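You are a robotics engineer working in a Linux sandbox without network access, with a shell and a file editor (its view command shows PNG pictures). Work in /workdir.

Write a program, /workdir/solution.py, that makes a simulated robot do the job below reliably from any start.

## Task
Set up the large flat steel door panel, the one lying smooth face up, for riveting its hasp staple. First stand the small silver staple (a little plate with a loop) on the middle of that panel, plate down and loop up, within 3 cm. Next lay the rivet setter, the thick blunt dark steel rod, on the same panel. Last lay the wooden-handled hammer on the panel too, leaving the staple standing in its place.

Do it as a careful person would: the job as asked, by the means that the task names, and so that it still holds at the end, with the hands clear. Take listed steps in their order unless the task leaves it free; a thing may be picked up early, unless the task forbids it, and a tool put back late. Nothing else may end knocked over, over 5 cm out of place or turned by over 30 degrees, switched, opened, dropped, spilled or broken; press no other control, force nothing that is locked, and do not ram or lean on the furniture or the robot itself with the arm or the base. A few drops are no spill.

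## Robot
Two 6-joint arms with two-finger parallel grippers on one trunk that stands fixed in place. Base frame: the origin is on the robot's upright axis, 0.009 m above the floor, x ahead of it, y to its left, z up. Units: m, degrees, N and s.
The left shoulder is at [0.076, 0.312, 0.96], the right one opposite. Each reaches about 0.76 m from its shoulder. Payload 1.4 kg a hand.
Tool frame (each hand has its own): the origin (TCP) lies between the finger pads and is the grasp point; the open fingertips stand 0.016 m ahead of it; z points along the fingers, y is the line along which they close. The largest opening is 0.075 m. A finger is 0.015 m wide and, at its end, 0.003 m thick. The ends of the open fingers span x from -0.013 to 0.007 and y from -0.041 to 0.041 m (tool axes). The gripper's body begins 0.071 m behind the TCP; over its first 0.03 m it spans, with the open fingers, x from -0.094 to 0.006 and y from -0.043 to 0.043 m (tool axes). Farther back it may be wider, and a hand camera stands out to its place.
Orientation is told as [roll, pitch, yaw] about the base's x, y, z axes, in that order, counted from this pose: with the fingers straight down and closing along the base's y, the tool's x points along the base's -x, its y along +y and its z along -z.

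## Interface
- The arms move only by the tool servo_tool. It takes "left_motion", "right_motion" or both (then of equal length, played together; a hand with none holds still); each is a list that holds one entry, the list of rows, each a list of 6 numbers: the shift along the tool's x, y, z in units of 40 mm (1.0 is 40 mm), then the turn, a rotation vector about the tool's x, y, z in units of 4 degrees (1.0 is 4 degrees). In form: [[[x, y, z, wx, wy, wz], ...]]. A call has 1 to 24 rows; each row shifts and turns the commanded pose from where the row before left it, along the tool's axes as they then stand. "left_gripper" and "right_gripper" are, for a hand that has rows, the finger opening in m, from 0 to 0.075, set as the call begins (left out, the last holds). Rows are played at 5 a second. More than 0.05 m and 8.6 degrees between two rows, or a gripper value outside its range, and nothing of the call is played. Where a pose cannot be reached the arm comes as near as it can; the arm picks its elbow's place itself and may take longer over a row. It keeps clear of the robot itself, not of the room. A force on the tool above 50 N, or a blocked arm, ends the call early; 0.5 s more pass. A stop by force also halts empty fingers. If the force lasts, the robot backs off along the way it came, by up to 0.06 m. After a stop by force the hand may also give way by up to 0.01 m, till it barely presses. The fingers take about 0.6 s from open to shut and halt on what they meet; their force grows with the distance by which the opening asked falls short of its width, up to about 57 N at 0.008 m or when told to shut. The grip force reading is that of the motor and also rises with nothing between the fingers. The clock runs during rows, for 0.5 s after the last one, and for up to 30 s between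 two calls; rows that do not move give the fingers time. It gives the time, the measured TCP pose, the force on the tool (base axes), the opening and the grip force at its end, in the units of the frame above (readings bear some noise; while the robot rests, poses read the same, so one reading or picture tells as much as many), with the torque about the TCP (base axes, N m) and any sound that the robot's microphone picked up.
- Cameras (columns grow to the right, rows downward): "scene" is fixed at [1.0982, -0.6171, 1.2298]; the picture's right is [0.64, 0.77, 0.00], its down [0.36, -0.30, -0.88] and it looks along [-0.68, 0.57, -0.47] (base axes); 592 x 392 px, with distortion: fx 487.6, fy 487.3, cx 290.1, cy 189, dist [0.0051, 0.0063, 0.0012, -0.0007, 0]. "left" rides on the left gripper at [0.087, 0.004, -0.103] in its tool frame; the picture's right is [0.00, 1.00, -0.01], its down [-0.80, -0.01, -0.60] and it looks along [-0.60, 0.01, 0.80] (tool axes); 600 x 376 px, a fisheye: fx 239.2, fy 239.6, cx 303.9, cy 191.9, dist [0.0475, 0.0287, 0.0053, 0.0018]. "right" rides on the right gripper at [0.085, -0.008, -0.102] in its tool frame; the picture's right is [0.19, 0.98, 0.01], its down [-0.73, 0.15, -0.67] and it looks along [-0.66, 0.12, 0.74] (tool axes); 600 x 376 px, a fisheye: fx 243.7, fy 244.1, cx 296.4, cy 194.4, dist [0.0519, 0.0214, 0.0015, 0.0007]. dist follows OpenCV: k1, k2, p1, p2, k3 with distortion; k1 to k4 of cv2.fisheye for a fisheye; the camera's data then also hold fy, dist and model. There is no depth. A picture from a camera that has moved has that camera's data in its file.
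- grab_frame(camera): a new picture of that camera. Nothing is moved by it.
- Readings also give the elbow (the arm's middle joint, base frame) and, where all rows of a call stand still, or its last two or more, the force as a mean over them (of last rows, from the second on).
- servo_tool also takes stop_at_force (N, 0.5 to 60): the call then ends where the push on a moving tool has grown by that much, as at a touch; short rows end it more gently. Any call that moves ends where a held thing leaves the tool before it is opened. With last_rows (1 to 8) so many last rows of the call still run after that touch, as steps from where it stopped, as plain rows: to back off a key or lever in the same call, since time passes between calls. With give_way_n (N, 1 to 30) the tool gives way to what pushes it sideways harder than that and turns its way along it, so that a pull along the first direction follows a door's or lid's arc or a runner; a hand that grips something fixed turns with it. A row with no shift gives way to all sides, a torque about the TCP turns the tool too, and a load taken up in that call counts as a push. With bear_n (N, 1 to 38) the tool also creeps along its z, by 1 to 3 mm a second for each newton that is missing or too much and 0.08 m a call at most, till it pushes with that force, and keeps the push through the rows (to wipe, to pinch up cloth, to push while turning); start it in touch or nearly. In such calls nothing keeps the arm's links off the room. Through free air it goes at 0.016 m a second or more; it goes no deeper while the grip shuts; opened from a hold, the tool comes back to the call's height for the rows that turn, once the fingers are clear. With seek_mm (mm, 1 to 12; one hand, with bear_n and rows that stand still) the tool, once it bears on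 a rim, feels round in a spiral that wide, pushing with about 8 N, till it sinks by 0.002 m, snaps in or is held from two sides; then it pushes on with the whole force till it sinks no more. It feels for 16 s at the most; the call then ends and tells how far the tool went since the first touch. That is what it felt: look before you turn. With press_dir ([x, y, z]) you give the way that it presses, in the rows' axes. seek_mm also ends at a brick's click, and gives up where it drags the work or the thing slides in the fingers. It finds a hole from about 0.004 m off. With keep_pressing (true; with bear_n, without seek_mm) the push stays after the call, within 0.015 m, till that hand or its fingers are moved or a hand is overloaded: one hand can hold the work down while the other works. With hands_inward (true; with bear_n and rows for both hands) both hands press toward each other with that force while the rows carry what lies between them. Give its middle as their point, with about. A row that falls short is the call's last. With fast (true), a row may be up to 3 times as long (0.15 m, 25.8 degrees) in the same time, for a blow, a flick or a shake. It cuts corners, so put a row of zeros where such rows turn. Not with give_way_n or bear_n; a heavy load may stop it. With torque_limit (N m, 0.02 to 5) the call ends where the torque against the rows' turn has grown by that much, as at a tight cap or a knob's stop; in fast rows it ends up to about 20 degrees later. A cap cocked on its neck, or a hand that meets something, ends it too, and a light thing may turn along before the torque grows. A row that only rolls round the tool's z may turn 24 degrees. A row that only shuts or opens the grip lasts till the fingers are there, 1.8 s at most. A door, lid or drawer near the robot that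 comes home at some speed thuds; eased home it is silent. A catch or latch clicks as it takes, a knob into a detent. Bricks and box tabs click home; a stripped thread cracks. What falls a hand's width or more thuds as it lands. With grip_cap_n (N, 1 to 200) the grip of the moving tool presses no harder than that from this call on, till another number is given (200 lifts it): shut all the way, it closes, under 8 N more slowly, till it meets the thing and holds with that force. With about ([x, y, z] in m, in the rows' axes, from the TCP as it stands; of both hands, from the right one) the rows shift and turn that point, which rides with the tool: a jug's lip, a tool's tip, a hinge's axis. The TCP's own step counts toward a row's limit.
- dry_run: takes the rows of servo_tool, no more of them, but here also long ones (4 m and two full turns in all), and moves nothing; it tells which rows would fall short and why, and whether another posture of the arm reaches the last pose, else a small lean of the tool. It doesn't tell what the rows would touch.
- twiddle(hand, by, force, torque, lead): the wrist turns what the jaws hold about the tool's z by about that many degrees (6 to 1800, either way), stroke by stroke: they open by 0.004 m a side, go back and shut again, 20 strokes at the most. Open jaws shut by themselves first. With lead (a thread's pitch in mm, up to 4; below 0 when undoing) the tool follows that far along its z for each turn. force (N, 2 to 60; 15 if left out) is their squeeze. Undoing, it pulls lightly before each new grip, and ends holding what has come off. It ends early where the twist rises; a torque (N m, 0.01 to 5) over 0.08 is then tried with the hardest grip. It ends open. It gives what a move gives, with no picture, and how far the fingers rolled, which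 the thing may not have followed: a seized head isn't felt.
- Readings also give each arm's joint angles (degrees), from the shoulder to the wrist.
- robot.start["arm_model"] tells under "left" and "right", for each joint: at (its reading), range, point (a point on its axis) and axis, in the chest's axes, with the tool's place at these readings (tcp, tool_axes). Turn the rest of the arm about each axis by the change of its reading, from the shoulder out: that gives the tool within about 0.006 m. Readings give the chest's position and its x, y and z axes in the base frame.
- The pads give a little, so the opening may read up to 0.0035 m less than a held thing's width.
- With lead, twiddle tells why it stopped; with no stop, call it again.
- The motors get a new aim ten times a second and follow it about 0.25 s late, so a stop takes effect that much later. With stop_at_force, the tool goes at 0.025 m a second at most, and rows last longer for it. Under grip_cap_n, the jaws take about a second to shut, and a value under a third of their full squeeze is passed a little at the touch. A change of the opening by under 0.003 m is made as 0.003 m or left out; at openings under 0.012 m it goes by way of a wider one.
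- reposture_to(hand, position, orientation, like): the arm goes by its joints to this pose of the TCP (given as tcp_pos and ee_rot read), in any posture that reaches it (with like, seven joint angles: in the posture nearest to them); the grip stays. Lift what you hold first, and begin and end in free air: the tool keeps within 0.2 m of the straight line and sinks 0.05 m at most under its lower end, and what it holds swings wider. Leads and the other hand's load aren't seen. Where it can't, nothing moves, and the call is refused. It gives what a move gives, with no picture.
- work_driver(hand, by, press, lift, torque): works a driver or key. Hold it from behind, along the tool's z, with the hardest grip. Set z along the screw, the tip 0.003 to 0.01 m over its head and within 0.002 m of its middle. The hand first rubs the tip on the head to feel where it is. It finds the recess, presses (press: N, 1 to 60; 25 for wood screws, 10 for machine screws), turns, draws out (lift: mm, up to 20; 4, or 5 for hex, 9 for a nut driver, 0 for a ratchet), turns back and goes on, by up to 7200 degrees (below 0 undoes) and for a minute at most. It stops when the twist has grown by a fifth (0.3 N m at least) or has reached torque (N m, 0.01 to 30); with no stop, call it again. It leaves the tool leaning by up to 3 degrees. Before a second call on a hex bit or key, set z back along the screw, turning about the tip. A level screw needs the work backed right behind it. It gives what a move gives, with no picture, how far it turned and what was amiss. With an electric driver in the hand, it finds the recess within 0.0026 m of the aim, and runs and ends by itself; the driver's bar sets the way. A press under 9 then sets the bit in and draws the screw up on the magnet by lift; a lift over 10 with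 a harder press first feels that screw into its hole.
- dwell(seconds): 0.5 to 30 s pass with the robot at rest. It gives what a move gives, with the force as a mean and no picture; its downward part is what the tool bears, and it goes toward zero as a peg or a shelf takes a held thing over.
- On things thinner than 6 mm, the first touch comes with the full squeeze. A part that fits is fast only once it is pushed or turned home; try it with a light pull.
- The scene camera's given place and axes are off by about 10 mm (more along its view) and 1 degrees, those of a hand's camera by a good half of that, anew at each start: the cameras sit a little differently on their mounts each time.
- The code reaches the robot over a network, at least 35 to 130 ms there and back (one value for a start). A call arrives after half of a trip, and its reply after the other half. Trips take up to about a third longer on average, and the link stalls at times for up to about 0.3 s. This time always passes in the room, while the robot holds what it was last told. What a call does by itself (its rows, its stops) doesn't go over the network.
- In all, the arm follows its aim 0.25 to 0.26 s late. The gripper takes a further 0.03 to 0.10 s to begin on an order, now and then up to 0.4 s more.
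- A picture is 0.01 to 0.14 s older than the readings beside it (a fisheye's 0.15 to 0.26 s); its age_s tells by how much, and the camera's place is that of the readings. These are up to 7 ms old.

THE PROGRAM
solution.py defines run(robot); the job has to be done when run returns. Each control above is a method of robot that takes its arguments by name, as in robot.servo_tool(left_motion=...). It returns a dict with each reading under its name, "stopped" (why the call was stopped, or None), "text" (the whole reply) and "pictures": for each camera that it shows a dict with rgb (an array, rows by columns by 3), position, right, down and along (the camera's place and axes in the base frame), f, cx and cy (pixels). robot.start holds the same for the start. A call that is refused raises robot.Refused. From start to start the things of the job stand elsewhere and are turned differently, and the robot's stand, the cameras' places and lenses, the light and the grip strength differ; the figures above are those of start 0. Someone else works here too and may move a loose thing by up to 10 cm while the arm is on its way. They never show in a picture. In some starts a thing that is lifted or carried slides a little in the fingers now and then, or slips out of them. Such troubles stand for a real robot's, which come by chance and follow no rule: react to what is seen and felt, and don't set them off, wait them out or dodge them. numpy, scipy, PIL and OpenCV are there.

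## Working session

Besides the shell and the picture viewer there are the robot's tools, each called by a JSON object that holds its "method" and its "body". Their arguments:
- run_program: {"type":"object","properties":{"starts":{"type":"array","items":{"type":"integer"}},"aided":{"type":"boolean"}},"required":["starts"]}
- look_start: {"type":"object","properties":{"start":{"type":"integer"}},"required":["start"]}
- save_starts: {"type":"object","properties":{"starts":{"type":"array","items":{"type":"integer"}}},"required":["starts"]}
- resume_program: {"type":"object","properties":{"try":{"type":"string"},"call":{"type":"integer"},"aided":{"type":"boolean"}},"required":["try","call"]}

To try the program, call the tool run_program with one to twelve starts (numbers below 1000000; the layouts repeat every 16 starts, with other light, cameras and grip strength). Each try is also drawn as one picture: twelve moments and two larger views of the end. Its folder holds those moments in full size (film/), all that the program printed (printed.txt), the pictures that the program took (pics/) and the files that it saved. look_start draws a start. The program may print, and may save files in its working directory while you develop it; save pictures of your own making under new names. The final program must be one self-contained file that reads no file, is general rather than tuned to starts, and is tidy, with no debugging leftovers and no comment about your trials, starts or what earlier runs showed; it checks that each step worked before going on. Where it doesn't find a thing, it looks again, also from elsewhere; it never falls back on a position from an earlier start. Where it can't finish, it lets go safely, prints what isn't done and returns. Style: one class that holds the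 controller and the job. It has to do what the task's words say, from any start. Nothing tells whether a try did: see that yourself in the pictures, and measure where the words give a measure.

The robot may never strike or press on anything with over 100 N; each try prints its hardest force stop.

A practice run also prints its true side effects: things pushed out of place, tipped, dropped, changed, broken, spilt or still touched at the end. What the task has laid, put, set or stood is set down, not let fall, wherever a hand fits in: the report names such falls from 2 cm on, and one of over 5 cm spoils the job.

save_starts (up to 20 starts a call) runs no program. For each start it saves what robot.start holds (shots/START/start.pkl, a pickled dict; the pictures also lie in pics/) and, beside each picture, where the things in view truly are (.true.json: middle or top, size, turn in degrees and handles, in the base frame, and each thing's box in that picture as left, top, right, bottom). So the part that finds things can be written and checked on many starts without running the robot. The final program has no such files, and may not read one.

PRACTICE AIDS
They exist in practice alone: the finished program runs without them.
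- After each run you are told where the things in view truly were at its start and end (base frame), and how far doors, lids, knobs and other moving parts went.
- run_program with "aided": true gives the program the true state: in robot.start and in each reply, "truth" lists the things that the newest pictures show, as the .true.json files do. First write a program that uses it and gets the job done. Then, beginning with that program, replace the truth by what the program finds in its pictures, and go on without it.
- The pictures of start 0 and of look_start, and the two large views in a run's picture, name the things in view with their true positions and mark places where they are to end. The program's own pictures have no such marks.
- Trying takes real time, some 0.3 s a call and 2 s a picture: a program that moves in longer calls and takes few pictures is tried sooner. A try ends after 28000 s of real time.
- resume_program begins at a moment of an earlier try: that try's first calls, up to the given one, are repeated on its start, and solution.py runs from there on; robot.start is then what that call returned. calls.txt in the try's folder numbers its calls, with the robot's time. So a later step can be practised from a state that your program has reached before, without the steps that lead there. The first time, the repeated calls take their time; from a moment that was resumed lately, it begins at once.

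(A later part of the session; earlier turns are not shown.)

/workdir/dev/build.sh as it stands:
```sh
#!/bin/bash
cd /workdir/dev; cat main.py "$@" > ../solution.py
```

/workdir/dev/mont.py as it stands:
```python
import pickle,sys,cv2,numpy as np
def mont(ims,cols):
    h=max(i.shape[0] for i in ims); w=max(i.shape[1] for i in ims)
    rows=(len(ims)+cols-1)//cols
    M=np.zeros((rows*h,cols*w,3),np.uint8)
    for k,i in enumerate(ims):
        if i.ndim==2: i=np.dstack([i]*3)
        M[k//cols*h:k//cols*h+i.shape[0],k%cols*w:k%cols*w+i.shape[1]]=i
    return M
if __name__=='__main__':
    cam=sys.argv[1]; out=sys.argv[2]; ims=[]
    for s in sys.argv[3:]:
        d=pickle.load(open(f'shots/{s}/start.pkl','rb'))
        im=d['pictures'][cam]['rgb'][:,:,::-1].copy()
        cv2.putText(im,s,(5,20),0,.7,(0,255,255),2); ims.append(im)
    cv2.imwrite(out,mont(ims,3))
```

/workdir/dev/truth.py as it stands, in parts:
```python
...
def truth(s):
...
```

```bash
cd /workdir && sed -n 830,1130p dev/main.py; cat dev/tracer.py
```

```text
                    if thing.likeness > (model.likely if again else model.sure):
                        return thing
                    earlier.append(thing)
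                    break
                earlier.append(thing)
                point, height = thing.origin, CLOSE
        return None

    def search(self, name):
        """Follow the leads from ever wider views of the bench."""
        for stations in SURVEYS:
            found = []
            for lead in self.leads(name, [view for station in stations for view in self.survey(*station)]):
                thing = self.inspect(lead, ((CLOSE, 0), (HIGH, 0)) if lead.likeness > lead.model.likely else ((HIGH, 0),))
                if thing and thing.likeness > thing.model.sure:
                    return thing
                found += [thing] if thing else []
            if found:
                return likeliest_first(found)[0]
        return None

    def locate(self, name):
        """Find a thing by a close look: where it was last known, or else anywhere on the bench."""
        known = self.things.pop(name, None)
        thing = known and self.inspect(known, ((CLOSE, 0), (HIGH, 0), (CLOSE, 35), (CLOSE, -35)))
        for fresh_views in (known is not None, True):
            if not thing:
                if fresh_views:
                    self.surveys.clear()
                thing = self.search(name)
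        if not thing:
            raise RuntimeError(f"the {name} was not found")
        self.things[name] = thing
        return thing

    # Planning

    def obstacles(self, name):
        return np.vstack([np.zeros((0, 4))] + [bulk(thing, self.panel) for thing in self.things.values() if thing.name != name])

    def in_place(self, thing):
        if thing.name == "staple":
            return apart(thing.origin, panel_middle(self.panel)) < 0.024
        return panel_margin(self.panel, bulk(thing, self.panel)[:, :3]).min() > -0.005 and panel_margin(self.panel, thing.origin) > 0.025

    def hand_gap(self, hand, pose, opening, thing):
        """Least room round the open hand as it takes or leaves the thing."""
        balls = hand_bulk(pose, opening, self.camera_body(hand))
        camera = balls[:1]
        beside = balls if panel_margin(self.panel, pose[:3]) < 0 else camera
        return min(gap_between(balls, self.obstacles(thing.name)), gap_to_panel(self.panel, beside),
                   gap_between(camera, bulk(thing, self.panel)), camera[0, 2] - camera[0, 3] - self.bench)

    def hand_on(self, thing, grasp):
        """The pose at which the fingers' pads cross the thing's middle height, with their tips just over its underside."""
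        lean, way = np.radians(grasp.lean), unit(grasp.turn)[0]
        height = thing.model.tip_height + tip_drop(grasp.lean)
        back = (height - 0.0135 * self.panel[4]) * np.tan(lean) + 0.002 / np.cos(lean)
        place = thing.origin + thing.axes @ [grasp.grip * self.panel[4] - way * back, 0, height]
        return make_pose(place, grasp.lean - way * thing.tilt, thing.yaw + grasp.turn)

    def droop(self, grasp):
        """How far the hammer's head can sink if it turns in the fingers, until the camera stops its handle."""
        swing = max(CAMERA_LEAN - grasp.lean, 0) if unit(grasp.turn)[0] > 0 else 60
        return -1.3 * grasp.grip * self.panel[4] * np.sin(np.radians(swing))

    def grasps(self, thing, failed):
        """Every feasible way to take the thing, each with its cost. Ways like those that have failed cost more."""
        for hand, grip, flip, lean in product(HANDS, thing.model.grips, (0, 180), range(8, 53, 3)):
            aside = wrap(thing.yaw + flip - bearing(hand, thing.origin))
            grasp = SimpleNamespace(hand=hand, grip=grip, lean=lean, turn=bearing(hand, thing.origin) + aside - thing.yaw)
            pose = grasp.pose = self.hand_on(thing, grasp)
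            if self.reaches(hand, pose) and self.reaches(hand, raised(pose, self.panel[2] + CARRY_GAP - thing.origin[2])):
                gap = self.hand_gap(hand, pose, thing.model.opening, thing)
                grasp.cost = (lean / 30 + (aside / 90) ** 2 + 300 * max(0.012 - gap, 0) + 100 * self.droop(grasp)
                              + sum(apart(pose, other) < 0.015 and np.abs(pose - other)[3:].max() < 10 for other in failed))
                yield grasp

    def staple_spots(self, grasp):
        """The nearest to the middle that this grasp can stand the staple, if at all, with its cost."""
        middle = panel_middle(self.panel)
        heading = bearing(grasp.hand, middle)
        for short, tilt in product((0, 0.004, 0.008, 0.012, 0.016, 0.02, 0.04, 0.06, 0.09), (0, 5, 10, 15, 20)):
            origin = middle - short * unit(heading) + 0.011 * np.sin(np.radians(tilt)) * UP
            spot = make_thing("staple", origin, heading - grasp.turn, -tilt * unit(grasp.turn)[0])
            pose = self.hand_on(spot, grasp)
            if self.reaches(grasp.hand, raised(pose, CARRY_GAP), 1.5) and self.hand_gap(grasp.hand, pose, 0.02, spot) > 0.003:
                return [(200 * short + tilt / 15, spot)]
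        return []

    def tool_spots(self, thing):
        """Places where the tool lies wholly on the panel and well clear of the rest, with their costs, best first."""
        spots, others, axes = [], self.obstacles(thing.name), yaw_axes(self.panel[3])
        for u in np.arange(-0.2, 0.21, 0.02):
            for v in np.arange(-0.12, 0.121, 0.01):
                origin = self.panel[:3] + self.panel[4] * axes @ [u, v, 0]
                for yaw in thing.yaw + wrap(self.panel[3] - thing.yaw, 15) + np.arange(-90, 91, 15):
                    spot = make_thing(thing.name, origin, yaw)
                    balls = bulk(spot, self.panel)
                    inside = (panel_margin(self.panel, balls[:, :3]) - balls[:, 3]).min()
                    gap = gap_between(balls, others)
                    if inside > 0.004 and gap > 0.025:
                        cost = (4 * apart(origin, thing.origin) + abs(yaw - thing.yaw) / 90 + 60 * max(0.07 - gap, 0)
                                + 40 * max(0.02 - inside, 0) + 30 * max(0.075 - panel_margin(self.panel, origin), 0))
                        spots.append((cost, spot))
        return sorted(spots, key=lambda entry: entry[0])[:250]

    def carry_height(self, thing, grasp, release):
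        """How far to raise the grasp so that the thing and the hand pass over the panel and whatever is on the way."""
        held = np.vstack([bulk(thing, self.panel), hand_bulk(grasp.pose, 0.025, self.camera_body(grasp.hand))])
        rise = self.panel[2] + CARRY_GAP - (held[:, 2] - held[:, 3]).min()
        others = self.obstacles(thing.name)
        held[:, :3] -= grasp.pose[:3]
        for step in np.linspace(0, release - grasp.pose, 25):
            balls = in_room(held, grasp.pose[:3] + step[:3] * [1, 1, 0], yaw_axes(step[5]))
            near = np.linalg.norm(balls[:, None, :2] - others[:, :2], axis=2) < balls[:, 3:] + others[:, 3] + 0.015
            need = others[:, 2] + others[:, 3] + CARRY_GAP - (balls[:, 2:3] - balls[:, 3:])
            rise = need[near].max(initial=rise)
        return rise + self.droop(grasp)

    def plan(self, thing, failed=()):
        """The cheapest way to bring a thing to its place: the hand, its poses to grasp and release, and the carry's rise."""
        best = SimpleNamespace(cost=np.inf)
        spots = [] if thing.name == "staple" else self.tool_spots(thing)
        for grasp in sorted(self.grasps(thing, failed), key=lambda grasp: grasp.cost):
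            for cost, spot in self.staple_spots(grasp) if thing.name == "staple" else spots:
                cost += grasp.cost
                if cost >= best.cost:
                    break
                release = self.hand_on(spot, grasp)
                if not self.reaches(grasp.hand, raised(release, CARRY_GAP), 1.5):
                    continue
                rise = self.carry_height(thing, grasp, release)
                cost += 60 * max(thing.origin[2] + rise - self.panel[2] - CARRY_GAP, 0)
                cost += 150 * max(0.012 - self.hand_gap(grasp.hand, release, thing.model.opening, spot), 0)
                if cost < best.cost:
                    best = SimpleNamespace(cost=cost, hand=grasp.hand, grasp=grasp.pose, release=release, rise=rise)
        if best.cost == np.inf:
            raise RuntimeError(f"no hand can bring the {thing.name} to its place")
        return best

    # Handling

    def shift_of(self, thing, view):
        """How far the thing lies from its known place in a view from just over it. None if it is gone."""
        if not self.shows(view, thing):
            return np.zeros(3)
        seen = fit_thing(thing, view, self.panel, 0.012)
        if seen.likeness < 0.75 * thing.model.likely:
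            return None
        shift = (seen.origin - thing.origin) * [1, 1, 0]
        depth = (thing.origin - view.place) * [1, 1, 0] / apart(thing.origin, view.place)
        return shift - (shift @ depth) * depth * np.interp(steepness(view, thing.origin), (0.42, 0.7), (1, 0))

    def take(self, thing, plan, doubt):
        """Grasp the thing. With doubt, only if a last look from over it still shows it. True if the hand holds it."""
        hand = plan.hand
        self.park(OTHER_HAND[hand])
        self.travel(hand, raised(plan.grasp, max(plan.rise, 0.035)), thing.model.opening)
        shift = self.shift_of(thing, self.look(hand))
        if shift is not None:
            thing.origin += shift
            plan.grasp[:3] += shift
        elif doubt:
            return False
        self.move(hand, raised(plan.grasp, 0.028), speed=0.06)
        self.settle(hand, raised(plan.grasp, 0.028), 0.004)
        self.play({hand: self.aim[hand] + plan.grasp - self.pose(hand)}, speed=0.04)
        if self.settle(hand, plan.grasp, 0.002) > 0.01:
            return False
        self.play({hand: raised(self.reading(hand), 0.003 * (self.lag(hand) > 0.011))}, rest=4, grip=0.0)
        return self.holds(hand, thing)

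    def holds(self, hand, thing):
        least, most = thing.model.widths
        return least < self.opening(hand) < most and not self.state["stopped"]

    def bear(self, hand, thing, pose, speed):
        """Move the held thing, and learn the load from how the arm sags until it is high enough. False if the thing is lost."""
        for _ in range(4):
            self.move(hand, pose, speed=speed)
            low = pose[2] - self.pose(hand)[2]
            self.load[hand] -= 0.8 * np.clip(low / sag(hand, pose)[2], -2, 2)
            if low < 0.004 or not self.holds(hand, thing):
                break
        return self.holds(hand, thing)

    def carry(self, thing, plan):
        """Carry the thing low to its place and set it down. True if it got there.

        If it slides in the fingers short of the panel, or meets something, it is put back instead.
        """
        hand, width, lifted = plan.hand, self.opening(plan.hand), raised(plan.grasp, plan.rise)
        over = raised(plan.release, thing.origin[2] + plan.rise - self.panel[2])
        forward = (over - lifted)[:2] / max(apart(over, lifted), 0.001)
        ways = np.linspace(lifted, over, int(apart(over, lifted) / 0.035) + 2)
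        self.load[hand] = thing.model.weight * self.panel[4] ** 3
        for leg, way in enumerate(ways):
            if not self.bear(hand, thing, way, 0.1 if leg else 0.06):
                return False
            pose = self.pose(hand)
            sliding = abs(self.opening(hand) - width) > 0.0015 and panel_margin(self.panel, pose[:3]) < 0
            if sliding or leg and (way - pose)[:2] @ forward > 0.011:
                if all(self.bear(hand, thing, back, 0.1) for back in ways[:leg][::-1]):
                    self.touch_down(hand, plan.grasp)
                return False
        self.touch_down(hand, plan.release)
        return True

    def touch_down(self, hand, pose):
        """Lower the hand to the pose, and on in short steps until what it holds rests on something."""
        self.move(hand, raised(pose, 0.004), speed=0.04)
        trim = (pose - self.pose(hand)) * [1, 1, 0, 1, 1, 1] * 0.7
        self.load[hand] = 0.0
        aim = self.aim_for(hand, pose) + trim
        for _ in range(15):
            if self.state["stopped"]:
                break
            before = self.reading(hand)[2]
            self.play({hand: aim}, speed=0.03)
            if before - self.reading(hand)[2] < 0.0009 and self.lag(hand) > TOUCH_LAG:
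                break
            aim = raised(self.aim[hand], -0.003)
        self.play({hand: raised(self.reading(hand), -0.001)}, speed=0.04)

    def let_go(self, hand):
        self.load[hand], self.holder, width = 0.0, None, self.opening(hand)
        for extra in (0.006, 0.024):
            self.play({hand: self.aim[hand]}, rest=2, grip=np.clip(width + extra, 0.013, 0.075))
        self.move(hand, raised(self.pose(hand), 0.045), speed=0.06)

    def follow(self, thing, plan):
        """Note where the hand has taken the thing."""
        pose = self.pose(plan.hand)
        turn = pose[5] - plan.grasp[5]
        origin = pose[:3] + yaw_axes(turn) @ (thing.origin - plan.grasp[:3])
        self.things[thing.name] = resting(thing.name, self.panel, origin, thing.yaw + turn)

    def rehearse(self, plan):
        """Look from over the release, to learn the arm's error in that posture."""
        self.park(OTHER_HAND[plan.hand])
        self.travel(plan.hand, raised(plan.release, 0.07))
        self.look(plan.hand)

    def bring(self, name):
        """Bring a thing to its place, again and again until a close look shows it there. True if it was there already."""
        failed, extra_rise = [], 0.0
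        for attempt in range(ATTEMPTS + 1):
            thing = self.locate(name)
            if self.in_place(thing):
                return attempt == 0
            if attempt == ATTEMPTS:
                raise RuntimeError(f"the {name} did not get to its place")
            plan = self.plan(thing, failed)
            plan.rise += extra_rise
            if self.take(thing, plan, doubt=all(apart(plan.grasp, grasp) > 0.015 for grasp in failed)):
                self.holder = plan.hand
                if not self.carry(thing, plan) and self.holds(plan.hand, thing):
                    extra_rise = min(extra_rise + 0.01, 0.03)
                self.follow(thing, plan)
            else:
                failed.append(plan.grasp)
            self.let_go(plan.hand)

    def clear_away(self):
        """Set down what a hand still holds, and take both hands away from the work."""
        if self.holder:
            self.touch_down(self.holder, raised(self.pose(self.holder), -CARRY_GAP))
            self.let_go(self.holder)
        for hand in HANDS:
            self.park(hand)

    def run(self):
        to_do = list(MODELS)
        try:
            self.find_panel()
            for name in reversed(to_do):
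                self.locate(name)
            self.rehearse(self.plan(self.things["staple"]))
            for _ in range(4):
                to_do, untouched = list(MODELS), True
                while to_do:
                    untouched &= self.bring(to_do[0])
                    to_do.pop(0)
                if untouched:
                    break
        except (RuntimeError, self.robot.Refused) as trouble:
            print(f"Not done: placing the {', '.join(to_do)} on the panel, as {trouble}.")
        try:
            self.clear_away()
        except self.robot.Refused as trouble:
            print(f"Not done: taking the hands away, as {trouble}.")


def run(robot):
    RivetingSetUp(robot).run()


import pickle, time, traceback
class Traced(RivetingSetUp):
    def __init__(s,robot):
        super().__init__(robot); s.log=[]; s.out=[]; s.tag='P'; s.t0=time.process_time()
    def say(s,*a): s.out.append('%6.1f '%s.state['t']+' '.join(str(x) for x in a))
    def th(s,t): return None if t is None else '%s %s yaw %.0f tilt %.0f L %.2f'%(t.name,np.round(t.origin,3),t.yaw,t.tilt,t.likeness)
    def note(s,tag,hand,pose):
        s.say('     ',tag,'off',np.round((s.pose(hand)-pose)*[1e3,1e3,1e3,1,1,1],1),'lag',np.round((s.reading(hand)-s.aim[hand])[:3]*1e3,1),'w',s.opening(hand),'load %.1f'%s.load[hand])
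    def shot(s,hand):
        r=super().shot(hand); s.log.append(dict(tag=s.tag,cam=hand,pic=dict(r[1]),pose=r[2],opening=r[3])); return r
    def look(s,hand):
        v=super().look(hand); s.log[-1].update(placed=(v.place,v.axes,s.panel.copy()),mount=s.mount[hand]); v.index=len(s.log)-1
        s.say('   look',v.index,hand,s.tag,'gain %.0f'%v.gain,'ASTRAY'*bool(v.astray),'panel',np.round(s.panel,3)); return v
    def play(s,aims,**k):
        ok=super().play(aims,**k)
        if not ok: s.say('!!',s.state['stopped'],[l for l in s.state['text'].split('\n') if 'reach' in l])
        if s.tag=='down': s.note('step',list(aims)[0],s.end)
        return ok
    def find_panel(s):
        s.tag='P'; super().find_panel(); s.say('panel',np.round(s.panel,3),'shots',len(s.log),s.mount)
    def survey(s,*a): s.tag='S'; return super().survey(*a)
    def sightings(s,name,view,*a):
        r=super().sightings(name,view,*a); s.log[view.index].setdefault('things',[]).extend((t.name,t.origin,t.axes,t.likeness) for t in r[:1])
        s.say('    seen',view.index,' | '.join(s.th(t) for t in r[:2])); return r
    def leads(s,name,views):
        r=super().leads(name,views); s.say('  leads',' | '.join(s.th(t) for t in r)); return r
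    def look_for(s,name,point,height,turn):
        s.tag='%s_%s%d'%(name[:2],'close' if height==CLOSE else 'high',turn); return super().look_for(name,point,height,turn)
    def locate(s,name):
        t=super().locate(name); s.say('LOCATED',s.th(t),'IN PLACE' if s.in_place(t) else '', 'mid %.3f margin %.3f'%(apart(t.origin,panel_middle(s.panel)),panel_margin(s.panel,bulk(t,s.panel)[:,:3]).min())); return t
    def plan(s,thing,*a):
        p=super().plan(thing,*a); s.say('PLAN',thing.name,p.hand,'cost %.1f rise %.3f'%(p.cost,p.rise),np.round(p.grasp,3),np.round(p.release,3),'gap %.3f'%s.hand_gap(p.hand,p.grasp,thing.model.opening,thing)); return p
    def rehearse(s,p): s.tag='rehearse'; return super().rehearse(p)
    def shift_of(s,thing,view):
        r=super().shift_of(thing,view); f=fit_thing(thing,view,s.panel,.012); s.log[view.index]['things']=[(f.name,f.origin,f.axes,f.likeness)]
        s.say('    shift',None if r is None else np.round(r*1e3,1),'shows',s.shows(view,thing),'steep %.2f'%steepness(view,thing.origin),s.th(f)); return r
    def take(s,thing,plan,doubt):
        s.tag=thing.name[:2]+'_hover'; r=super().take(thing,plan,doubt); s.note('TAKEN' if r else 'NOT TAKEN',plan.hand,plan.grasp); return r
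    def settle(s,hand,pose,within):
        r=super().settle(hand,pose,within)
        if within<.003: s.note('settled',hand,pose)
        return r
    def bear(s,hand,thing,pose,speed):
        r=super().bear(hand,thing,pose,speed); s.note('bear' if r else 'LOST',hand,pose); return r
    def touch_down(s,hand,pose):
        s.tag='down'; s.end=pose; super().touch_down(hand,pose); s.tag=''
def run(robot):
    np.set_printoptions(suppress=True,linewidth=200,precision=4)
    j=Traced(robot)
    try: j.run()
    except Exception: j.out.append(traceback.format_exc()); raise
    finally:
        j.say('END cpu %.0f'%(time.process_time()-j.t0),'pictures',len(j.log))
        pickle.dump(j.log,open('log.pkl','wb')); open('trace.txt','w').write('\n'.join(j.out)+'\n')
```

```bash
cd /workdir/dev && cat truth.py && cat ed.py && cat show.py && python -c "
from truth import truth
import pprint
pprint.pprint(truth(0))" | head -80; ls
```

```text
import json,pickle,glob,sys,os
def truth(s):
    T={}
    for c in ('scene','left','right'):
        f=f'/workdir/shots/{s}/pics/000_{c}.true.json'
        if os.path.exists(f):
            for t in json.load(open(f))['things']:
                d=T.setdefault(t['name'],{})
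                for k,v in t.items():
                    if k!='box': d.setdefault(k,v)
                d['box_'+c]=t.get('box')
    return T
if __name__=='__main__':
  for s in sys.argv[1:]:
    d=pickle.load(open(f'shots/{s}/start.pkl','rb'))
    print('==',s,d['left_tcp_pos'],d['right_tcp_pos'],d['pictures']['scene']['position'])
    for n,t in sorted(truth(s).items()):
        if 'disc' in n: continue
        print('  ',n[:14],*[v for k,v in t.items() if k!='name' and not k.startswith('box')])
import re
class Ed:
    def __init__(s,f='/workdir/dev/main.py'): s.f=f; s.t=open(f).read()
    def rep(s,a,b):
        assert s.t.count(a)==1,(s.t.count(a),a); s.t=s.t.replace(a,b)
    def fn(s,name,new):
        "replace a whole def (module level or method)"
        m=re.findall(r'^( *)def %s\('%name,s.t,re.M); ind=re.match(' *',new.lstrip('\n'))[0] if new.strip() else m[0]
        m=re.search(r'^%sdef %s\(.*\n(?:(?:%s +.*)?\n)*'%(ind,name,ind),s.t,re.M); assert m,name
        tail=re.search(r'\n*$',m[0])[0]
        s.t=s.t[:m.start()]+(new.strip('\n')+tail if new.strip() else '')+s.t[m.end():]
    def save(s): open(s.f,'w').write(s.t)
# show.py RUN i j k ... -> dev/a.png : logged pictures with the fitted outlines
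import sys,pickle; sys.path.insert(0,'/workdir/dev')
from main import *
from mont import mont
def lview(l):
    v=make_view(l['cam'],l['pic'],l['pose'],l['opening'],l.get('mount',np.zeros(3)))
    if 'placed' in l: v.place,v.axes,v.panel=l['placed']
    return v
def dots(im,px,col):
    for p in px:
        if np.all(np.abs(p)<5000): cv2.circle(im,tuple(np.round(p).astype(int).tolist()),1,col,-1)
def draw(l,text,marks=True):
    im=l['pic']['rgb'][:,:,::-1].astype(np.uint8).copy()
    if 'placed' in l and marks:
        v=lview(l); dots(im,panel_outline(v,v.panel)[0][::2],(0,255,0))
        for n,o,y,L in l.get('things',[]):
            dots(im,to_pixels(v,np.vstack([silhouette(c*v.panel[4],y if np.ndim(y) else yaw_axes(y),v.place-o)[0] for p in MODELS[n].parts[:2 if n=='hammer' else 1] for c in p[0]])[::2]+o),{'staple':(0,0,255),'setter':(255,0,255),'hammer':(255,255,0)}[n])
    cv2.putText(im,text,(5,20),0,.6,(0,255,255),1); return im
def log(run): return pickle.load(open(f'/workdir/runs/{run}/log.pkl','rb'))
if __name__=='__main__':
    ims=[]
    for a in sys.argv[1:]:
        if '_' in a: run=a; L=log(a)
        else: ims.append(draw(L[int(a)],f"{run} {a} {L[int(a)]['tag']}"))
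    cv2.imwrite('/workdir/dev/a.png',mont(ims,2 if len(ims)<5 else 3))
{'ball-pein hammer': {'box_left': [-1, 189, 43, 242],
                      'box_right': [92, 86, 172, 216],
                      'box_scene': [73, 251, 187, 356],
                      'centre': [0.475, -0.412, 0.724],
                      'foot_top_z': [0.707, 0.742],
                      'name': 'ball-pein hammer',
                      'size': [0.266, 0.092, 0.028],
                      'tilt': 2,
                      'yaw': 4.0},
 'hasp staple': {'box_left': None,
                 'box_right': [471, 176, 483, 189],
                 'box_scene': [403, 158, 412, 168],
                 'centre': [0.474, 0.322, 0.723],
                 'foot_top_z': [0.713, 0.733],
                 'name': 'hasp staple',
                 'size': [0.028, 0.02, 0.02],
                 'tilt': 0,
                 'yaw': -60.0},
 'rivet snap': {'box_left': [233, 232, 239, 261],
                'box_right': [446, 204, 474, 236],
                'box_scene': [432, 164, 466, 187],
                'centre': [0.577, 0.331, 0.727],
                'foot_top_z': [0.704, 0.75],
                'name': 'rivet snap',
                'size': [0.033, 0.032, 0.081],
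                'tilt': 87,
                'yaw': -90.0},
 'small tin': {'box_left': [413, 182, 459, 229],
               'box_right': [568, 178, 600, 212],
               'box_scene': [480, 100, 512, 127],
               'centre': [0.455, 0.765, 0.741],
               'foot_top_z': [0.713, 0.769],
               'name': 'small tin',
               'size': [0.078, 0.078, 0.056],
               'tilt': 0,
               'yaw': -90.0},
 'steel cabinet door panel': {'box_left': [19, 181, 196, 276],
                              'box_right': [203, 128, 479, 255],
                              'box_scene': [190, 150, 472, 312],
                              'centre': [0.539, 0.013, 0.728],
                              'foot_top_z': [0.713, 0.743],
                              'name': 'steel cabinet door panel',
                              'size': [0.491, 0.294, 0.03],
                              'tilt': 0,
                              'yaw': -90.0}}
a.png
aided.py
arm.py
b.png
base.py
build.sh
c.png
cam.py
cand.pkl
cand0.pkl
cand1.pkl
cues_hammer0.pkl
cues_hammer1.pkl
cues_setter0.pkl
cues_setter1.pkl
cues_staple0.pkl
cues_staple1.pkl
data
e1.py
ed.py
exp1.py
fits.pkl
job.py
kin.py
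main.py
mkdata.py
mont.py
old
placed.pkl
prog.txt
show.py
showlog.py
shuffle.py
t1.py
t10.py
t10b.py
t11.py
t12.py
t13.py
t14.py
t15.py
t16.py
t17.py
t18.py
t19.py
t2.py
t20.py
t21.py
t3.py
t4.py
t5.py
t6.py
t7.py
t8.py
t9.py
tracer.py
truth.py
util.py
vis.py
vis2.py
vis3.py
```

```bash
cd /workdir && dev/build.sh tracer.py && python -c "import solution" && echo ok
```

```text
ok
```

{"method": "run_program", "body": {"starts": [200,201,214,202]}}

```text
start 200: the program ran to its end; ended at 220 s after 136 calls; force stops 0; side effects: none; picture: runs/011_start200/film.png
truly, at the start (base frame, m): hasp staple middle [0.443, 0.355, 0.863], turned 149.0 degrees; steel cabinet door panel middle [0.486, -0.08, 0.869], turned -98.0 degrees; rivet snap middle [0.597, 0.267, 0.867], turned -97.0 degrees; ball-pein hammer middle [0.391, -0.533, 0.865], turned 12.0 degrees; small tin middle [0.515, 0.785, 0.884], turned -97.0 degrees; black hinge middle [0.465, -0.732, 0.859], turned -153.0 degrees; hinge leaf middle [0.466, -0.734, 0.856], turned to 0.0 degrees (shut 0.0, open -180.0); black hinge middle [0.477, -0.731, 0.853], turned -156.0 degrees; black hinge middle [0.537, -0.712, 0.855], turned -153.0 degrees; hinge leaf middle [0.538, -0.714, 0.853], turned to 0.0 degrees (shut 0.0, open -180.0); hinge leaf middle [0.447, -0.746, 0.859], turned to 0.0 degrees (shut 0.0, open -180.0); hinge leaf middle [0.517, -0.725, 0.858], turned to 0.0 degrees (shut 0.0, open -180.0); hinge leaf middle [0.48, -0.738, 0.864], turned to -86.8 degrees (shut 0.0, open -180.0); black hinge middle [0.449, -0.748, 0.856], turned -145.0 degrees; black hinge middle [0.52, -0.726, 0.856], turned -119.0 degrees; sheet offcut middle [0.571, -0.702, 0.857], turned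 -105.0 degrees
truly, at the end (base frame, m): hasp staple middle [0.499, -0.091, 0.898], turned 49.0 degrees; steel cabinet door panel middle [0.486, -0.08, 0.869], turned -98.0 degrees; rivet snap middle [0.566, 0.138, 0.902], turned -91.0 degrees; ball-pein hammer middle [0.453, -0.192, 0.9], turned -38.0 degrees; old punched disc middle [0.586, 0.292, 0.852], turned -90.0 degrees; punched disc middle [0.606, 0.295, 0.852], turned 0.0 degrees; old punched disc middle [0.625, 0.332, 0.852], turned -81.0 degrees; black hinge middle [0.465, -0.732, 0.859], turned -153.0 degrees; hinge leaf middle [0.428, -0.754, 0.859], turned to 0.0 degrees (shut 0.0, open -180.0); hinge leaf middle [0.466, -0.734, 0.856], turned to 0.0 degrees (shut 0.0, open -180.0); hinge leaf middle [0.447, -0.746, 0.859], turned to 0.0 degrees (shut 0.0, open -180.0); black hinge middle [0.429, -0.755, 0.856], turned -147.0 degrees; old punched disc middle [0.645, 0.351, 0.852], turned -28.0 degrees; hinge leaf middle [0.413, -0.763, 0.856], turned to -58.3 degrees (shut 0.0, open -180.0); black hinge middle [0.449, -0.748, 0.856], turned -145.0 degrees; black hinge middle [0.405, -0.768, 0.861], turned -58.0 degrees
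truly, parts that move: hinge leaf turns from 0 (shut) to -180 (open) degrees: 0 at the start, 0 to 0 on the way, 0 at the end; hinge leaf turns from 0 (shut) to -180 (open) degrees: 0 at the start, 0 to 0 on the way, 0 at the end; hinge leaf turns from 0 (shut) to -180 (open) degrees: 0 at the start, 0 to 0 on the way, 0 at the end; hinge leaf turns from 0 (shut) to -180 (open) degrees: 0 at the start, 0 to 0 on the way, 0 at the end; hinge leaf turns from 0 (shut) to -180 (open) degrees: -86.8 at the start, -86.8 to -86.8 on the way, -86.8 at the end; hinge leaf turns from 0 (shut) to -180 (open) degrees: -20.5 at the start, -20.5 to -20.5 on the way, -20.5 at the end; hinge leaf turns from 0 (shut) to -180 (open) degrees: 0 at the start, 0 to 0 on the way, 0 at the end; hinge leaf turns from 0 (shut) to -180 (open) degrees: 0 at the start, 0 to 0 on the way, 0 at the end

start 201: the program ran to its end; ended at 212 s after 138 calls; force stops 0; side effects: none; picture: runs/011_start201/film.png
truly, at the start (base frame, m): hasp staple middle [0.472, 0.289, 0.828], turned 124.0 degrees; steel cabinet door panel middle [0.483, -0.075, 0.834], turned -97.0 degrees; rivet snap middle [0.568, 0.276, 0.832], turned -97.0 degrees; ball-pein hammer middle [0.36, -0.445, 0.83], turned -22.0 degrees; punched disc middle [0.573, 0.305, 0.818], turned -46.0 degrees; old punched disc middle [0.614, 0.358, 0.818], turned -28.0 degrees; old punched disc middle [0.596, 0.307, 0.818], turned -14.0 degrees; old punched disc middle [0.593, 0.293, 0.818], turned -33.0 degrees; punched disc middle [0.616, 0.339, 0.818], turned -66.0 degrees; old punched disc middle [0.621, 0.348, 0.818], turned -55.0 degrees; punched disc middle [0.614, 0.327, 0.818], turned -54.0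 degrees; small tin middle [0.488, 0.778, 0.848], turned -97.0 degrees; punched disc middle [0.621, 0.316, 0.818], turned -81.0 degrees; old punched disc middle [0.634, 0.349, 0.818], turned -27.0 degrees; old punched disc middle [0.63, 0.337, 0.818], turned -15.0 degrees; old punched disc middle [0.631, 0.321, 0.818], turned -20.0 degrees
truly, at the end (base frame, m): hasp staple middle [0.494, -0.082, 0.862], turned 49.0 degrees; steel cabinet door panel middle [0.483, -0.075, 0.834], turned -97.0 degrees; rivet snap middle [0.522, 0.102, 0.866], turned -102.0 degrees; ball-pein hammer middle [0.445, -0.182, 0.864], turned -37.0 degrees; punched disc middle [0.554, 0.318, 0.818], turned 36.0 degrees; black hinge middle [0.439, -0.691, 0.824], turned -153.0 degrees; old punched disc middle [0.561, 0.288, 0.818], turned -76.0 degrees; hinge leaf middle [0.403, -0.712, 0.824], turned to 0.0 degrees (shut 0.0, open -180.0); hinge leaf middle [0.422, -0.704, 0.824], turned to 0.0 degrees (shut 0.0, open -180.0); punched disc middle [0.573, 0.305, 0.818], turned -46.0 degrees; black hinge middle [0.405, -0.714, 0.822], turned -147.0 degrees; black hinge middle [0.424, -0.706, 0.822], turned -145.0 degrees; black hinge middle [0.381, -0.726, 0.826], turned -58.0 degrees; hinge leaf middle [0.389, -0.721, 0.822], turned to -58.2 degrees (shut 0.0, open -180.0); black hinge middle [0.451, -0.691, 0.818], turned -157.0 degrees; hinge leaf middle [0.454, -0.697, 0.828], turned to -87.2 degrees (shut 0.0, open -180.0)
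truly, parts that move: hinge leaf turns from 0 (shut) to -180 (open) degrees: -87.2 at the start, -87.2 to -87.2 on the way, -87.2 at the end; hinge leaf turns from 0 (shut) to -180 (open) degrees: 0 at the start, 0 to 0 on the way, 0 at the end; hinge leaf turns from 0 (shut) to -180 (open) degrees: 0 at the start, 0 to 0 on the way, 0 at the end; hinge leaf turns from 0 (shut) to -180 (open) degrees: 0 at the start, 0 to 0 on the way, 0 at the end; hinge leaf turns from 0 (shut) to -180 (open) degrees: 0 at the start, 0 to 0 on the way, 0 at the end; hinge leaf turns from 0 (shut) to -180 (open) degrees: 0 at the start, 0 to 0 on the way, 0 at the end; hinge leaf turns from 0 (shut) to -180 (open) degrees: -19.5 at the start, -19.5 to -19.5 on the way, -19.5 at the end; hinge leaf turns from 0 (shut) to -180 (open) degrees: 0 at the start, 0 to 0 on the way, 0 at the end

start 214: the program ran to its end; ended at 228 s after 146 calls; force stops 0; side effects: none; picture: runs/011_start214/film.png
truly, at the start (base frame, m): hasp staple middle [0.492, 0.263, 0.837], turned 174.0 degrees; steel cabinet door panel middle [0.652, -0.042, 0.843], turned -85.0 degrees; rivet snap middle [0.665, 0.319, 0.841], turned -85.0 degrees; ball-pein hammer middle [0.598, -0.436, 0.839], turned 11.0 degrees; tape measure middle [0.526, 0.275, 0.638], turned -85.0 degrees; left drawer middle [0.6, 0.385, 0.627], slid to 0.0551 (shut 0.0, open 0.345); pliers middle [0.521, 0.514, 0.613], turned -77.0 degrees; steel backing bar middle [0.717, 0.589, 0.841], turned -85.0 degrees
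truly, at the end (base frame, m): hasp staple middle [0.678, -0.042, 0.871], turned 63.0 degrees; steel cabinet door panel middle [0.652, -0.042, 0.843], turned -85.0 degrees; rivet snap middle [0.635, 0.135, 0.875], turned -76.0 degrees; ball-pein hammer middle [0.545, -0.116, 0.873], turned 79.0 degrees; punched disc middle [0.634, 0.311, 0.826], turned -68.0 degrees; old punched disc middle [0.647, 0.368, 0.826], turned 55.0 degrees; old punched disc middle [0.644, 0.339, 0.826], turned -55.0 degrees; old punched disc middle [0.675, 0.343, 0.826], turned -34.0 degrees; old punched disc middle [0.68, 0.371, 0.826], turned -23.0 degrees; old punched disc middle [0.671, 0.297, 0.826], turned -118.0 degrees; old punched disc middle [0.695, 0.409, 0.826], turned -16.0 degrees; punched disc middle [0.7, 0.39, 0.826], turned -55.0 degrees; old punched disc middle [0.699, 0.364, 0.826], turned -49.0 degrees; punched disc middle [0.701, 0.379, 0.826], turned -43.0 degrees
truly, parts that move: left drawer slides from 0 (shut) to 345 (open) mm: 55.1 at the start, 55.1 to 55.1 on the way, 55.1 at the end; hinge leaf turns from 0 (shut) to -180 (open) degrees: 0 at the start, 0 to 0 on the way, 0 at the end; hinge leaf turns from 0 (shut) to -180 (open) degrees: -57.9 at the start, -57.9 to -57.9 on the way, -57.9 at the end; hinge leaf turns from 0 (shut) to -180 (open) degrees: 0 at the start, 0 to 0 on the way, 0 at the end; hinge leaf turns from 0 (shut) to -180 (open) degrees: -86 at the start, -86 to -86 on the way, -86 at the end; hinge leaf turns from 0 (shut) to -180 (open) degrees: 0 at the start, 0 to 0 on the way, 0 at the end; hinge leaf turns from 0 (shut) to -180 (open) degrees: 0 at the start, 0 to 0 on the way, 0 at the end; hinge leaf turns from 0 (shut) to -180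 (open) degrees: 0 at the start, 0 to 0 on the way, 0 at the end

start 202: the program ran to its end; ended at 214 s after 145 calls; force stops 0; side effects: none; picture: runs/011_start202/film.png
truly, at the start (base frame, m): hasp staple middle [0.434, 0.3, 0.844], turned -72.0 degrees; steel cabinet door panel middle [0.551, 0.007, 0.85], turned 4.0 degrees; rivet snap middle [0.541, 0.352, 0.849], turned -87.0 degrees; ball-pein hammer middle [0.455, -0.435, 0.846], turned 6.0 degrees; left drawer middle [0.532, 0.423, 0.633], slid to 0.0 (shut 0.0, open 0.349); steel backing bar middle [0.598, 0.623, 0.847], turned -86.0 degrees; black hinge middle [0.593, -0.635, 0.841], turned -148.0 degrees; black hinge middle [0.602, -0.633, 0.834], turned -148.0 degrees; hinge leaf middle [0.595, -0.638, 0.837], turned to -14.5 degrees (shut 0.0, open -180.0); hinge leaf middle [0.578, -0.652, 0.845], turned to 0.0 degrees (shut 0.0, open -180.0); hinge leaf middle [0.559, -0.662, 0.842], turned to 0.0 degrees (shut 0.0, open -180.0); black hinge middle [0.58, -0.653, 0.843], turned -134.0 degrees; hinge leaf middle [0.606, -0.639, 0.845], turned to -86.8 degrees (shut 0.0, open -180.0); black hinge middle [0.562, -0.663, 0.84], turned -135.0 degrees; black hinge middle [0.658, -0.602, 0.837], turned -143.0 degrees; hinge leaf middle [0.641, -0.618, 0.84], turned to 0.0 degrees (shut 0.0, open -180.0)
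truly, at the end (base frame, m): hasp staple middle [0.559, 0.006, 0.878], turned -121.0 degrees; steel cabinet door panel middle [0.551, 0.007, 0.85], turned 4.0 degrees; rivet snap middle [0.453, 0.095, 0.883], turned -91.0 degrees; ball-pein hammer middle [0.521, -0.099, 0.88], turned 5.0 degrees; old punched disc middle [0.539, 0.373, 0.834], turned -39.0 degrees; punched disc middle [0.532, 0.319, 0.834], turned -29.0 degrees; old punched disc middle [0.565, 0.379, 0.834], turned 49.0 degrees; old punched disc middle [0.547, 0.296, 0.834], turned -31.0 degrees; old punched disc middle [0.572, 0.441, 0.834], turned -17.0 degrees; old punched disc middle [0.573, 0.381, 0.834], turned -6.0 degrees; old punched disc middle [0.576, 0.396, 0.834], turned -50.0 degrees; punched disc middle [0.578, 0.422, 0.834], turned -56.0 degrees; punched disc middle [0.578, 0.411, 0.834], turned -44.0 degrees; punched disc middle [0.579, 0.456, 0.834], turned -48.0 degrees; old punched disc middle [0.581, 0.433, 0.834], turned -45.0 degrees; punched disc middle [0.581, 0.384, 0.834], turned -112.0 degrees
truly, parts that move: left drawer slides from 0 (shut) to 349 (open) mm: 0 at the start, 0 to 0 on the way, 0 at the end; hinge leaf turns from 0 (shut) to -180 (open) degrees: -14.5 at the start, -14.5 to -14.5 on the way, -14.5 at the end; hinge leaf turns from 0 (shut) to -180 (open) degrees: 0 at the start, 0 to 0 on the way, 0 at the end; hinge leaf turns from 0 (shut) to -180 (open) degrees: 0 at the start, 0 to 0 on the way, 0 at the end; hinge leaf turns from 0 (shut) to -180 (open) degrees: -86.8 at the start, -86.8 to -86.8 on the way, -86.8 at the end; hinge leaf turns from 0 (shut) to -180 (open) degrees: 0 at the start, 0 to 0 on the way, 0 at the end; hinge leaf turns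 from 0 (shut) to -180 (open) degrees: -58.8 at the start, -58.8 to -58.8 on the way, -58.8 at the end; hinge leaf turns from 0 (shut) to -180 (open) degrees: 0 at the start, 0 to 0 on the way, 0 at the end
```

```bash
cd /workdir && cut -c1-220 runs/011_start214/trace.txt | head -90
```

```text
   6.4 panel [  0.657  -0.044   0.862 -84.514   1.142] shots 4 {'left': array([-0.0086, -0.005 ,  0.0031]), 'right': array([-0.0059, -0.0016,  0.003 ])}
  13.8    look 4 left S gain 101  panel [  0.66   -0.044   0.861 -84.926   1.149]
  17.0    look 5 right S gain 101  panel [  0.654  -0.044   0.862 -85.631   1.142]
  19.0    look 6 left S gain 92  panel [  0.654  -0.046   0.862 -85.546   1.142]
  20.8    look 7 right S gain 87  panel [  0.654  -0.045   0.862 -85.63    1.143]
  20.8     seen 4 hammer [0.411 0.248 0.83 ] yaw 178 tilt 0 L 0.29 | hammer [0.709 0.433 0.83 ] yaw 277 tilt 0 L 0.25
  20.8     seen 5 hammer [ 0.716 -0.419  0.83 ] yaw 10 tilt 0 L 0.39 | hammer [ 0.717 -0.647  0.83 ] yaw 134 tilt 0 L 0.26
  20.8     seen 6 hammer [0.664 0.316 0.83 ] yaw 266 tilt 0 L 0.26 | hammer [0.495 0.215 0.83 ] yaw 284 tilt 0 L 0.26
  20.8     seen 7 hammer [ 0.721 -0.413  0.83 ] yaw 10 tilt 0 L 0.42 | hammer [ 0.566 -0.432  0.83 ] yaw 186 tilt 0 L 0.27
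  20.8   leads hammer [ 0.721 -0.413  0.83 ] yaw 10 tilt 0 L 0.36 | hammer [0.411 0.248 0.83 ] yaw 178 tilt 0 L 0.29
  29.6    look 8 right ha_high0 gain 54  panel [  0.654  -0.045   0.862 -85.739   1.143]
  29.6     seen 8 hammer [ 0.722 -0.414  0.83 ] yaw 12 tilt 0 L 0.42 | hammer [ 0.696 -0.425  0.83 ] yaw 10 tilt 0 L 0.21
  32.0    look 9 right ha_close0 gain 42  panel [  0.654  -0.045   0.863 -85.822   1.142]
  32.0     seen 9 hammer [ 0.721 -0.416  0.831] yaw 8 tilt 0 L 0.43 | hammer [ 0.694 -0.426  0.831] yaw 8 tilt 0 L 0.23
  38.3    look 10 left ha_high0 gain 69  panel [  0.652  -0.044   0.863 -85.54    1.142]
  38.3     seen 10 hammer [0.455 0.212 0.831] yaw 92 tilt 0 L 0.28 | hammer [0.367 0.346 0.831] yaw 272 tilt 0 L 0.27
  38.3 LOCATED hammer [ 0.721 -0.416  0.831] yaw 8 tilt 0 L 0.43  mid 0.378 margin -0.148
  38.3     seen 4 setter [0.669 0.323 0.831] yaw -3 tilt 0 L 0.45 | setter [0.417 0.236 0.831] yaw 102 tilt 0 L 0.30
  38.3     seen 5 setter [ 0.75  -0.695  0.831] yaw 142 tilt 0 L 0.21 | setter [ 0.78  -0.623  0.831] yaw 59 tilt 0 L 0.19
  38.3     seen 6 setter [0.671 0.319 0.831] yaw -3 tilt 0 L 0.49 | setter [0.652 0.319 0.831] yaw 175 tilt 0 L 0.30
  38.3     seen 7 setter [ 0.574 -0.496  0.831] yaw 93 tilt 0 L 0.27 | setter [ 0.564 -0.381  0.831] yaw 102 tilt 0 L 0.21
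  38.3   leads setter [0.671 0.319 0.831] yaw -3 tilt 0 L 0.35 | setter [0.417 0.236 0.831] yaw 102 tilt 0 L 0.30
  42.2    look 11 left se_high0 gain 88  panel [  0.654  -0.044   0.863 -85.405   1.143]
  42.2     seen 11 setter [0.674 0.321 0.831] yaw -6 tilt 0 L 0.48 | setter [0.653 0.322 0.831] yaw -6 tilt 0 L 0.29
  44.2    look 12 left se_close0 gain 51  panel [  0.654  -0.045   0.863 -85.5     1.142]
  44.2     seen 12 setter [0.668 0.32  0.831] yaw -3 tilt 0 L 0.51 | setter [0.699 0.319 0.831] yaw -3 tilt 0 L 0.29
  44.2 LOCATED setter [0.668 0.32  0.831] yaw -3 tilt 0 L 0.51  mid 0.364 margin -0.102
  44.2     seen 4 staple [0.492 0.266 0.831] yaw 82 tilt 0 L 0.71 | staple [0.768 0.446 0.831] yaw 120 tilt 0 L 0.24
  44.2     seen 5 staple [ 0.487 -0.495  0.831] yaw 8 tilt 0 L 0.29 | staple [ 0.751 -0.724  0.831] yaw 142 tilt 0 L 0.18
  44.2     seen 6 staple [0.833 0.216 0.831] yaw 90 tilt 0 L 0.30 | staple [0.6   0.274 0.831] yaw 15 tilt 0 L 0.29
  44.2     seen 7 staple [ 0.936 -0.627  0.831] yaw 60 tilt 0 L 0.27 | staple [ 0.571 -0.357  0.831] yaw 8 tilt 0 L 0.21
  44.2   leads staple [0.492 0.266 0.831] yaw 82 tilt 0 L 0.71
  49.2    look 13 left st_close0 gain 68  panel [  0.654  -0.044   0.863 -85.586   1.142]
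  49.2     seen 13 staple [0.492 0.264 0.831] yaw 82 tilt 0 L 0.79 | staple [0.439 0.176 0.831] yaw 8 tilt 0 L 0.39
  49.2 LOCATED staple [0.492 0.264 0.831] yaw 82 tilt 0 L 0.79  mid 0.350 margin -0.069
  49.2 PLAN staple left cost 3.3 rise 0.047 [  0.491   0.257   0.854   0.    -29.     82.5  ] [  0.647  -0.036   0.886   0.    -49.    -29.79 ] gap 0.022
  53.3    look 14 left rehearse gain 43  panel [  0.651  -0.046   0.865 -85.529   1.138]
  56.7    look 15 left st_close0 gain 65  panel [  0.652  -0.044   0.864 -85.465   1.138]
  56.7     seen 15 staple [0.489 0.263 0.833] yaw 82 tilt 0 L 0.77 | staple [0.44  0.172 0.833] yaw 0 tilt 0 L 0.36
  56.7 LOCATED staple [0.489 0.263 0.833] yaw 82 tilt 0 L 0.77  mid 0.349 margin -0.069
  56.7 PLAN staple left cost 3.6 rise 0.047 [  0.488   0.256   0.855   0.    -35.     82.5  ] [  0.646  -0.036   0.887   0.    -50.    -29.828] gap 0.016
  63.1    look 16 left st_hover gain 0  panel [  0.652  -0.044   0.864 -85.465   1.138]
  63.1     shift [ 5.2 -5.1  0. ] shows True steep 0.61 staple [0.494 0.256 0.833] yaw 8 tilt 0 L 0.35
  67.0       settled off [ 0.5 -0.8 -0.6  0.1 -0.1 -0.2] lag [1.2 0.4 6.4] w 0.0258 load 0.0
  68.5       TAKEN off [ 0.2  0.4  0.1  0.2 -0.1 -0.1] lag [-0.3  1.2  0.7] w 0.0013 load 0.0
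  71.0       bear off [ 0.3  0.3 -2.8  0.4 -0.1 -0.2] lag [-1.9 -0.9 -7.3] w 0.0013 load 2.3
  72.4       bear off [ 2.   2.5  6.  -1.1 -0.3  1.2] lag [-2.   1.2 -1.4] w 0.0013 load 0.9
  73.8       bear off [ 1.   1.   7.8 -1.6  0.1  1.3] lag [-0.9  0.6  5. ] w 0.0013 load -0.7
  75.1       bear off [-1.7  2.9  3.3 -0.2  0.2  0.3] lag [-0.   2.7  7.2] w 0.0013 load -1.3
  76.5       bear off [-3.7  4.4 -0.8  0.8  0.5 -0.1] lag [-0.2  3.7  6.6] w 0.0013 load -1.1
  77.8       bear off [-4.9  5.8 -3.3  1.4  1.1 -0.5] lag [-1.4  4.7  4.1] w 0.0013 load -0.7
  79.2       bear off [-3.1  5.6 -0.8  0.8  0.6 -0.3] lag [-0.8  4.5  4.6] w 0.0013 load -0.6
  80.5       bear off [-3.4  6.7 -1.8  0.7  0.9  0. ] lag [-1.3  5.4  3.4] w 0.0013 load -0.4
  81.9       bear off [-1.8  5.1  1.5  0.1  0.3  0.3] lag [-0.4  4.   5.7] w 0.0013 load -0.5
  83.2       bear off [-1.5  4.4  1.4  0.1  0.   0.3] lag [0.5 2.9 7.4] w 0.0013 load -0.7
  84.6       bear off [-1.3  4.1 -1.  -0.4  0.4  0.6] lag [1.  2.4 6.6] w 0.0013 load -0.6
  85.7       step off [-2.9  3.9  2.  -0.5  1.   0.6] lag [-0.8  2.4  4.6] w 0.0013 load -0.6
  86.9       step off [ 2.3  0.6 -0.1 -0.4 -0.6  0.6] lag [0.3 2.9 0.8] w 0.0013 load 0.0
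  87.9       step off [ 3.7 -0.9 -0.4 -0.6 -1.3  0.6] lag [1.7 1.5 3.6] w 0.0013 load 0.0
  88.9       step off [ 5.3 -1.6 -0.7 -0.5 -1.9  0.6] lag [3.3 0.8 6.4] w 0.0013 load 0.0
  89.8       step off [ 6.2 -2.1 -0.9 -0.5 -2.3  0.5] lag [4.2 0.3 9.3] w 0.0013 load 0.0
  91.0       step off [ 7.5 -1.7 -0.7 -0.4 -2.7  0.6] lag [1.3 0.4 1.3] w 0.0013 load 0.0
 104.3    look 17 right st_close0 gain 72  panel [  0.651  -0.041   0.864 -85.698   1.139]
 104.3     seen 17 staple [ 0.676 -0.045  0.864] yaw 150 tilt 0 L 0.52 | staple [ 0.553 -0.1    0.864] yaw 60 tilt 0 L 0.29
 106.5    look 18 right st_high0 gain 81  panel [  0.652  -0.042   0.864 -85.715   1.138]
 106.5     seen 18 staple [ 0.678 -0.045  0.864] yaw 150 tilt 0 L 0.46 | staple [ 0.543 -0.166  0.864] yaw 75 tilt 0 L 0.23
 108.9    look 19 right st_close0 gain 71  panel [  0.652  -0.042   0.865 -85.946   1.138]
 108.9     seen 19 staple [ 0.678 -0.046  0.865] yaw 150 tilt 0 L 0.53 | staple [ 0.576 -0.09   0.865] yaw 90 tilt 0 L 0.29
 108.9 LOCATED staple [ 0.678 -0.046  0.865] yaw 150 tilt 0 L 0.53 IN PLACE mid 0.021 margin 0.123
 116.5    look 20 left se_close0 gain 49  panel [  0.649  -0.045   0.865 -85.726   1.137]
 116.5     seen 20 setter [0.665 0.317 0.833] yaw -3 tilt 0 L 0.47 | setter [0.694 0.316 0.833] yaw 175 tilt 0 L 0.31
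 116.5 LOCATED setter [0.665 0.317 0.833] yaw -3 tilt 0 L 0.47  mid 0.361 margin -0.100
 116.5 PLAN setter left cost 1.9 rise 0.047 [  0.659   0.317   0.854   0.    -32.     -2.813] [  0.63    0.136   0.885   0.    -32.      4.274] gap 0.052
 119.6    look 21 left se_hover gain 42  panel [  0.652  -0.042   0.865 -85.753   1.138]
 119.6     shift [0.1 4.8 0. ] shows True steep 0.64 setter [0.665 0.322 0.833] yaw 0 tilt 0 L 0.47
 124.4       settled off [-1.  -0.  -1.6 -0.1  0.3  0.1] lag [-2.9 -0.8 -9. ] w 0.052 load 0.0
 126.0       TAKEN off [-0.9 -1.  -1.9 -0.3  0.3 -0. ] lag [ 0.1 -0.9 -0.3] w 0.0262 load 0.0
 128.2       bear off [ 2.9  1.1  3.4 -0.  -1.  -0.1] lag [-12.    0.2 -26.1] w 0.0262 load 4.0
 130.4       bear off [ 5.3  2.4 -0.2 -0.5 -1.1 -0.1] lag [-13.5   2.4 -36.4] w 0.0262 load 5.5
 131.5       bear off [ 5.5  1.2 -1.9 -0.3 -0.7 -0.2] lag [-13.6   1.9 -38. ] w 0.0262 load 5.7
 132.7       bear off [ 6.4  0.9 -1.6 -0.2 -1.  -0.4] lag [-13.3   2.6 -39. ] w 0.0262 load 5.9
 133.8       bear off [ 6.9  0.2  4.2 -0.5 -1.5 -0.3] lag [-13.2   2.9 -34.3] w 0.0262 load 5.4
 135.0       bear off [ 5.4  0.3  9.9 -1.1 -2.   0.1] lag [-12.3   3.5 -24.7] w 0.0262 load 4.1
 136.2       bear off [ 2.6 -0.5  8.9 -1.1 -1.3  0.1] lag [-10.2   2.3 -17.1] w 0.0262 load 2.9
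 137.5       step off [-0.9  0.3  2.4 -0.1  0.3 -0.3] lag [-10.6   2.3 -20.3] w 0.0262 load 2.9
 139.3       step off [-2.2 -0.6  0.9 -0.3  0.2 -0.2] lag [-2.7 -0.7  1.9] w 0.0262 load 0.0
 140.2       step off [-2.7 -0.8  0.5 -0.3  0.2 -0.1] lag [-3.2 -0.9  4.4] w 0.0262 load 0.0
 141.2       step off [-2.8 -0.5  0.2 -0.3  0.1 -0.1] lag [-3.3 -0.6  7.2] w 0.0262 load 0.0
 142.1       step off [-3.1 -0.4 -0.1 -0.3 -0.  -0.1] lag [-3.6 -0.6  9.9] w 0.0262 load 0.0
 143.3       step off [-3.7 -0.7  0.4 -0.5 -0.  -0. ] lag [-0.5 -0.2  1.5] w 0.0262 load 0.0
```

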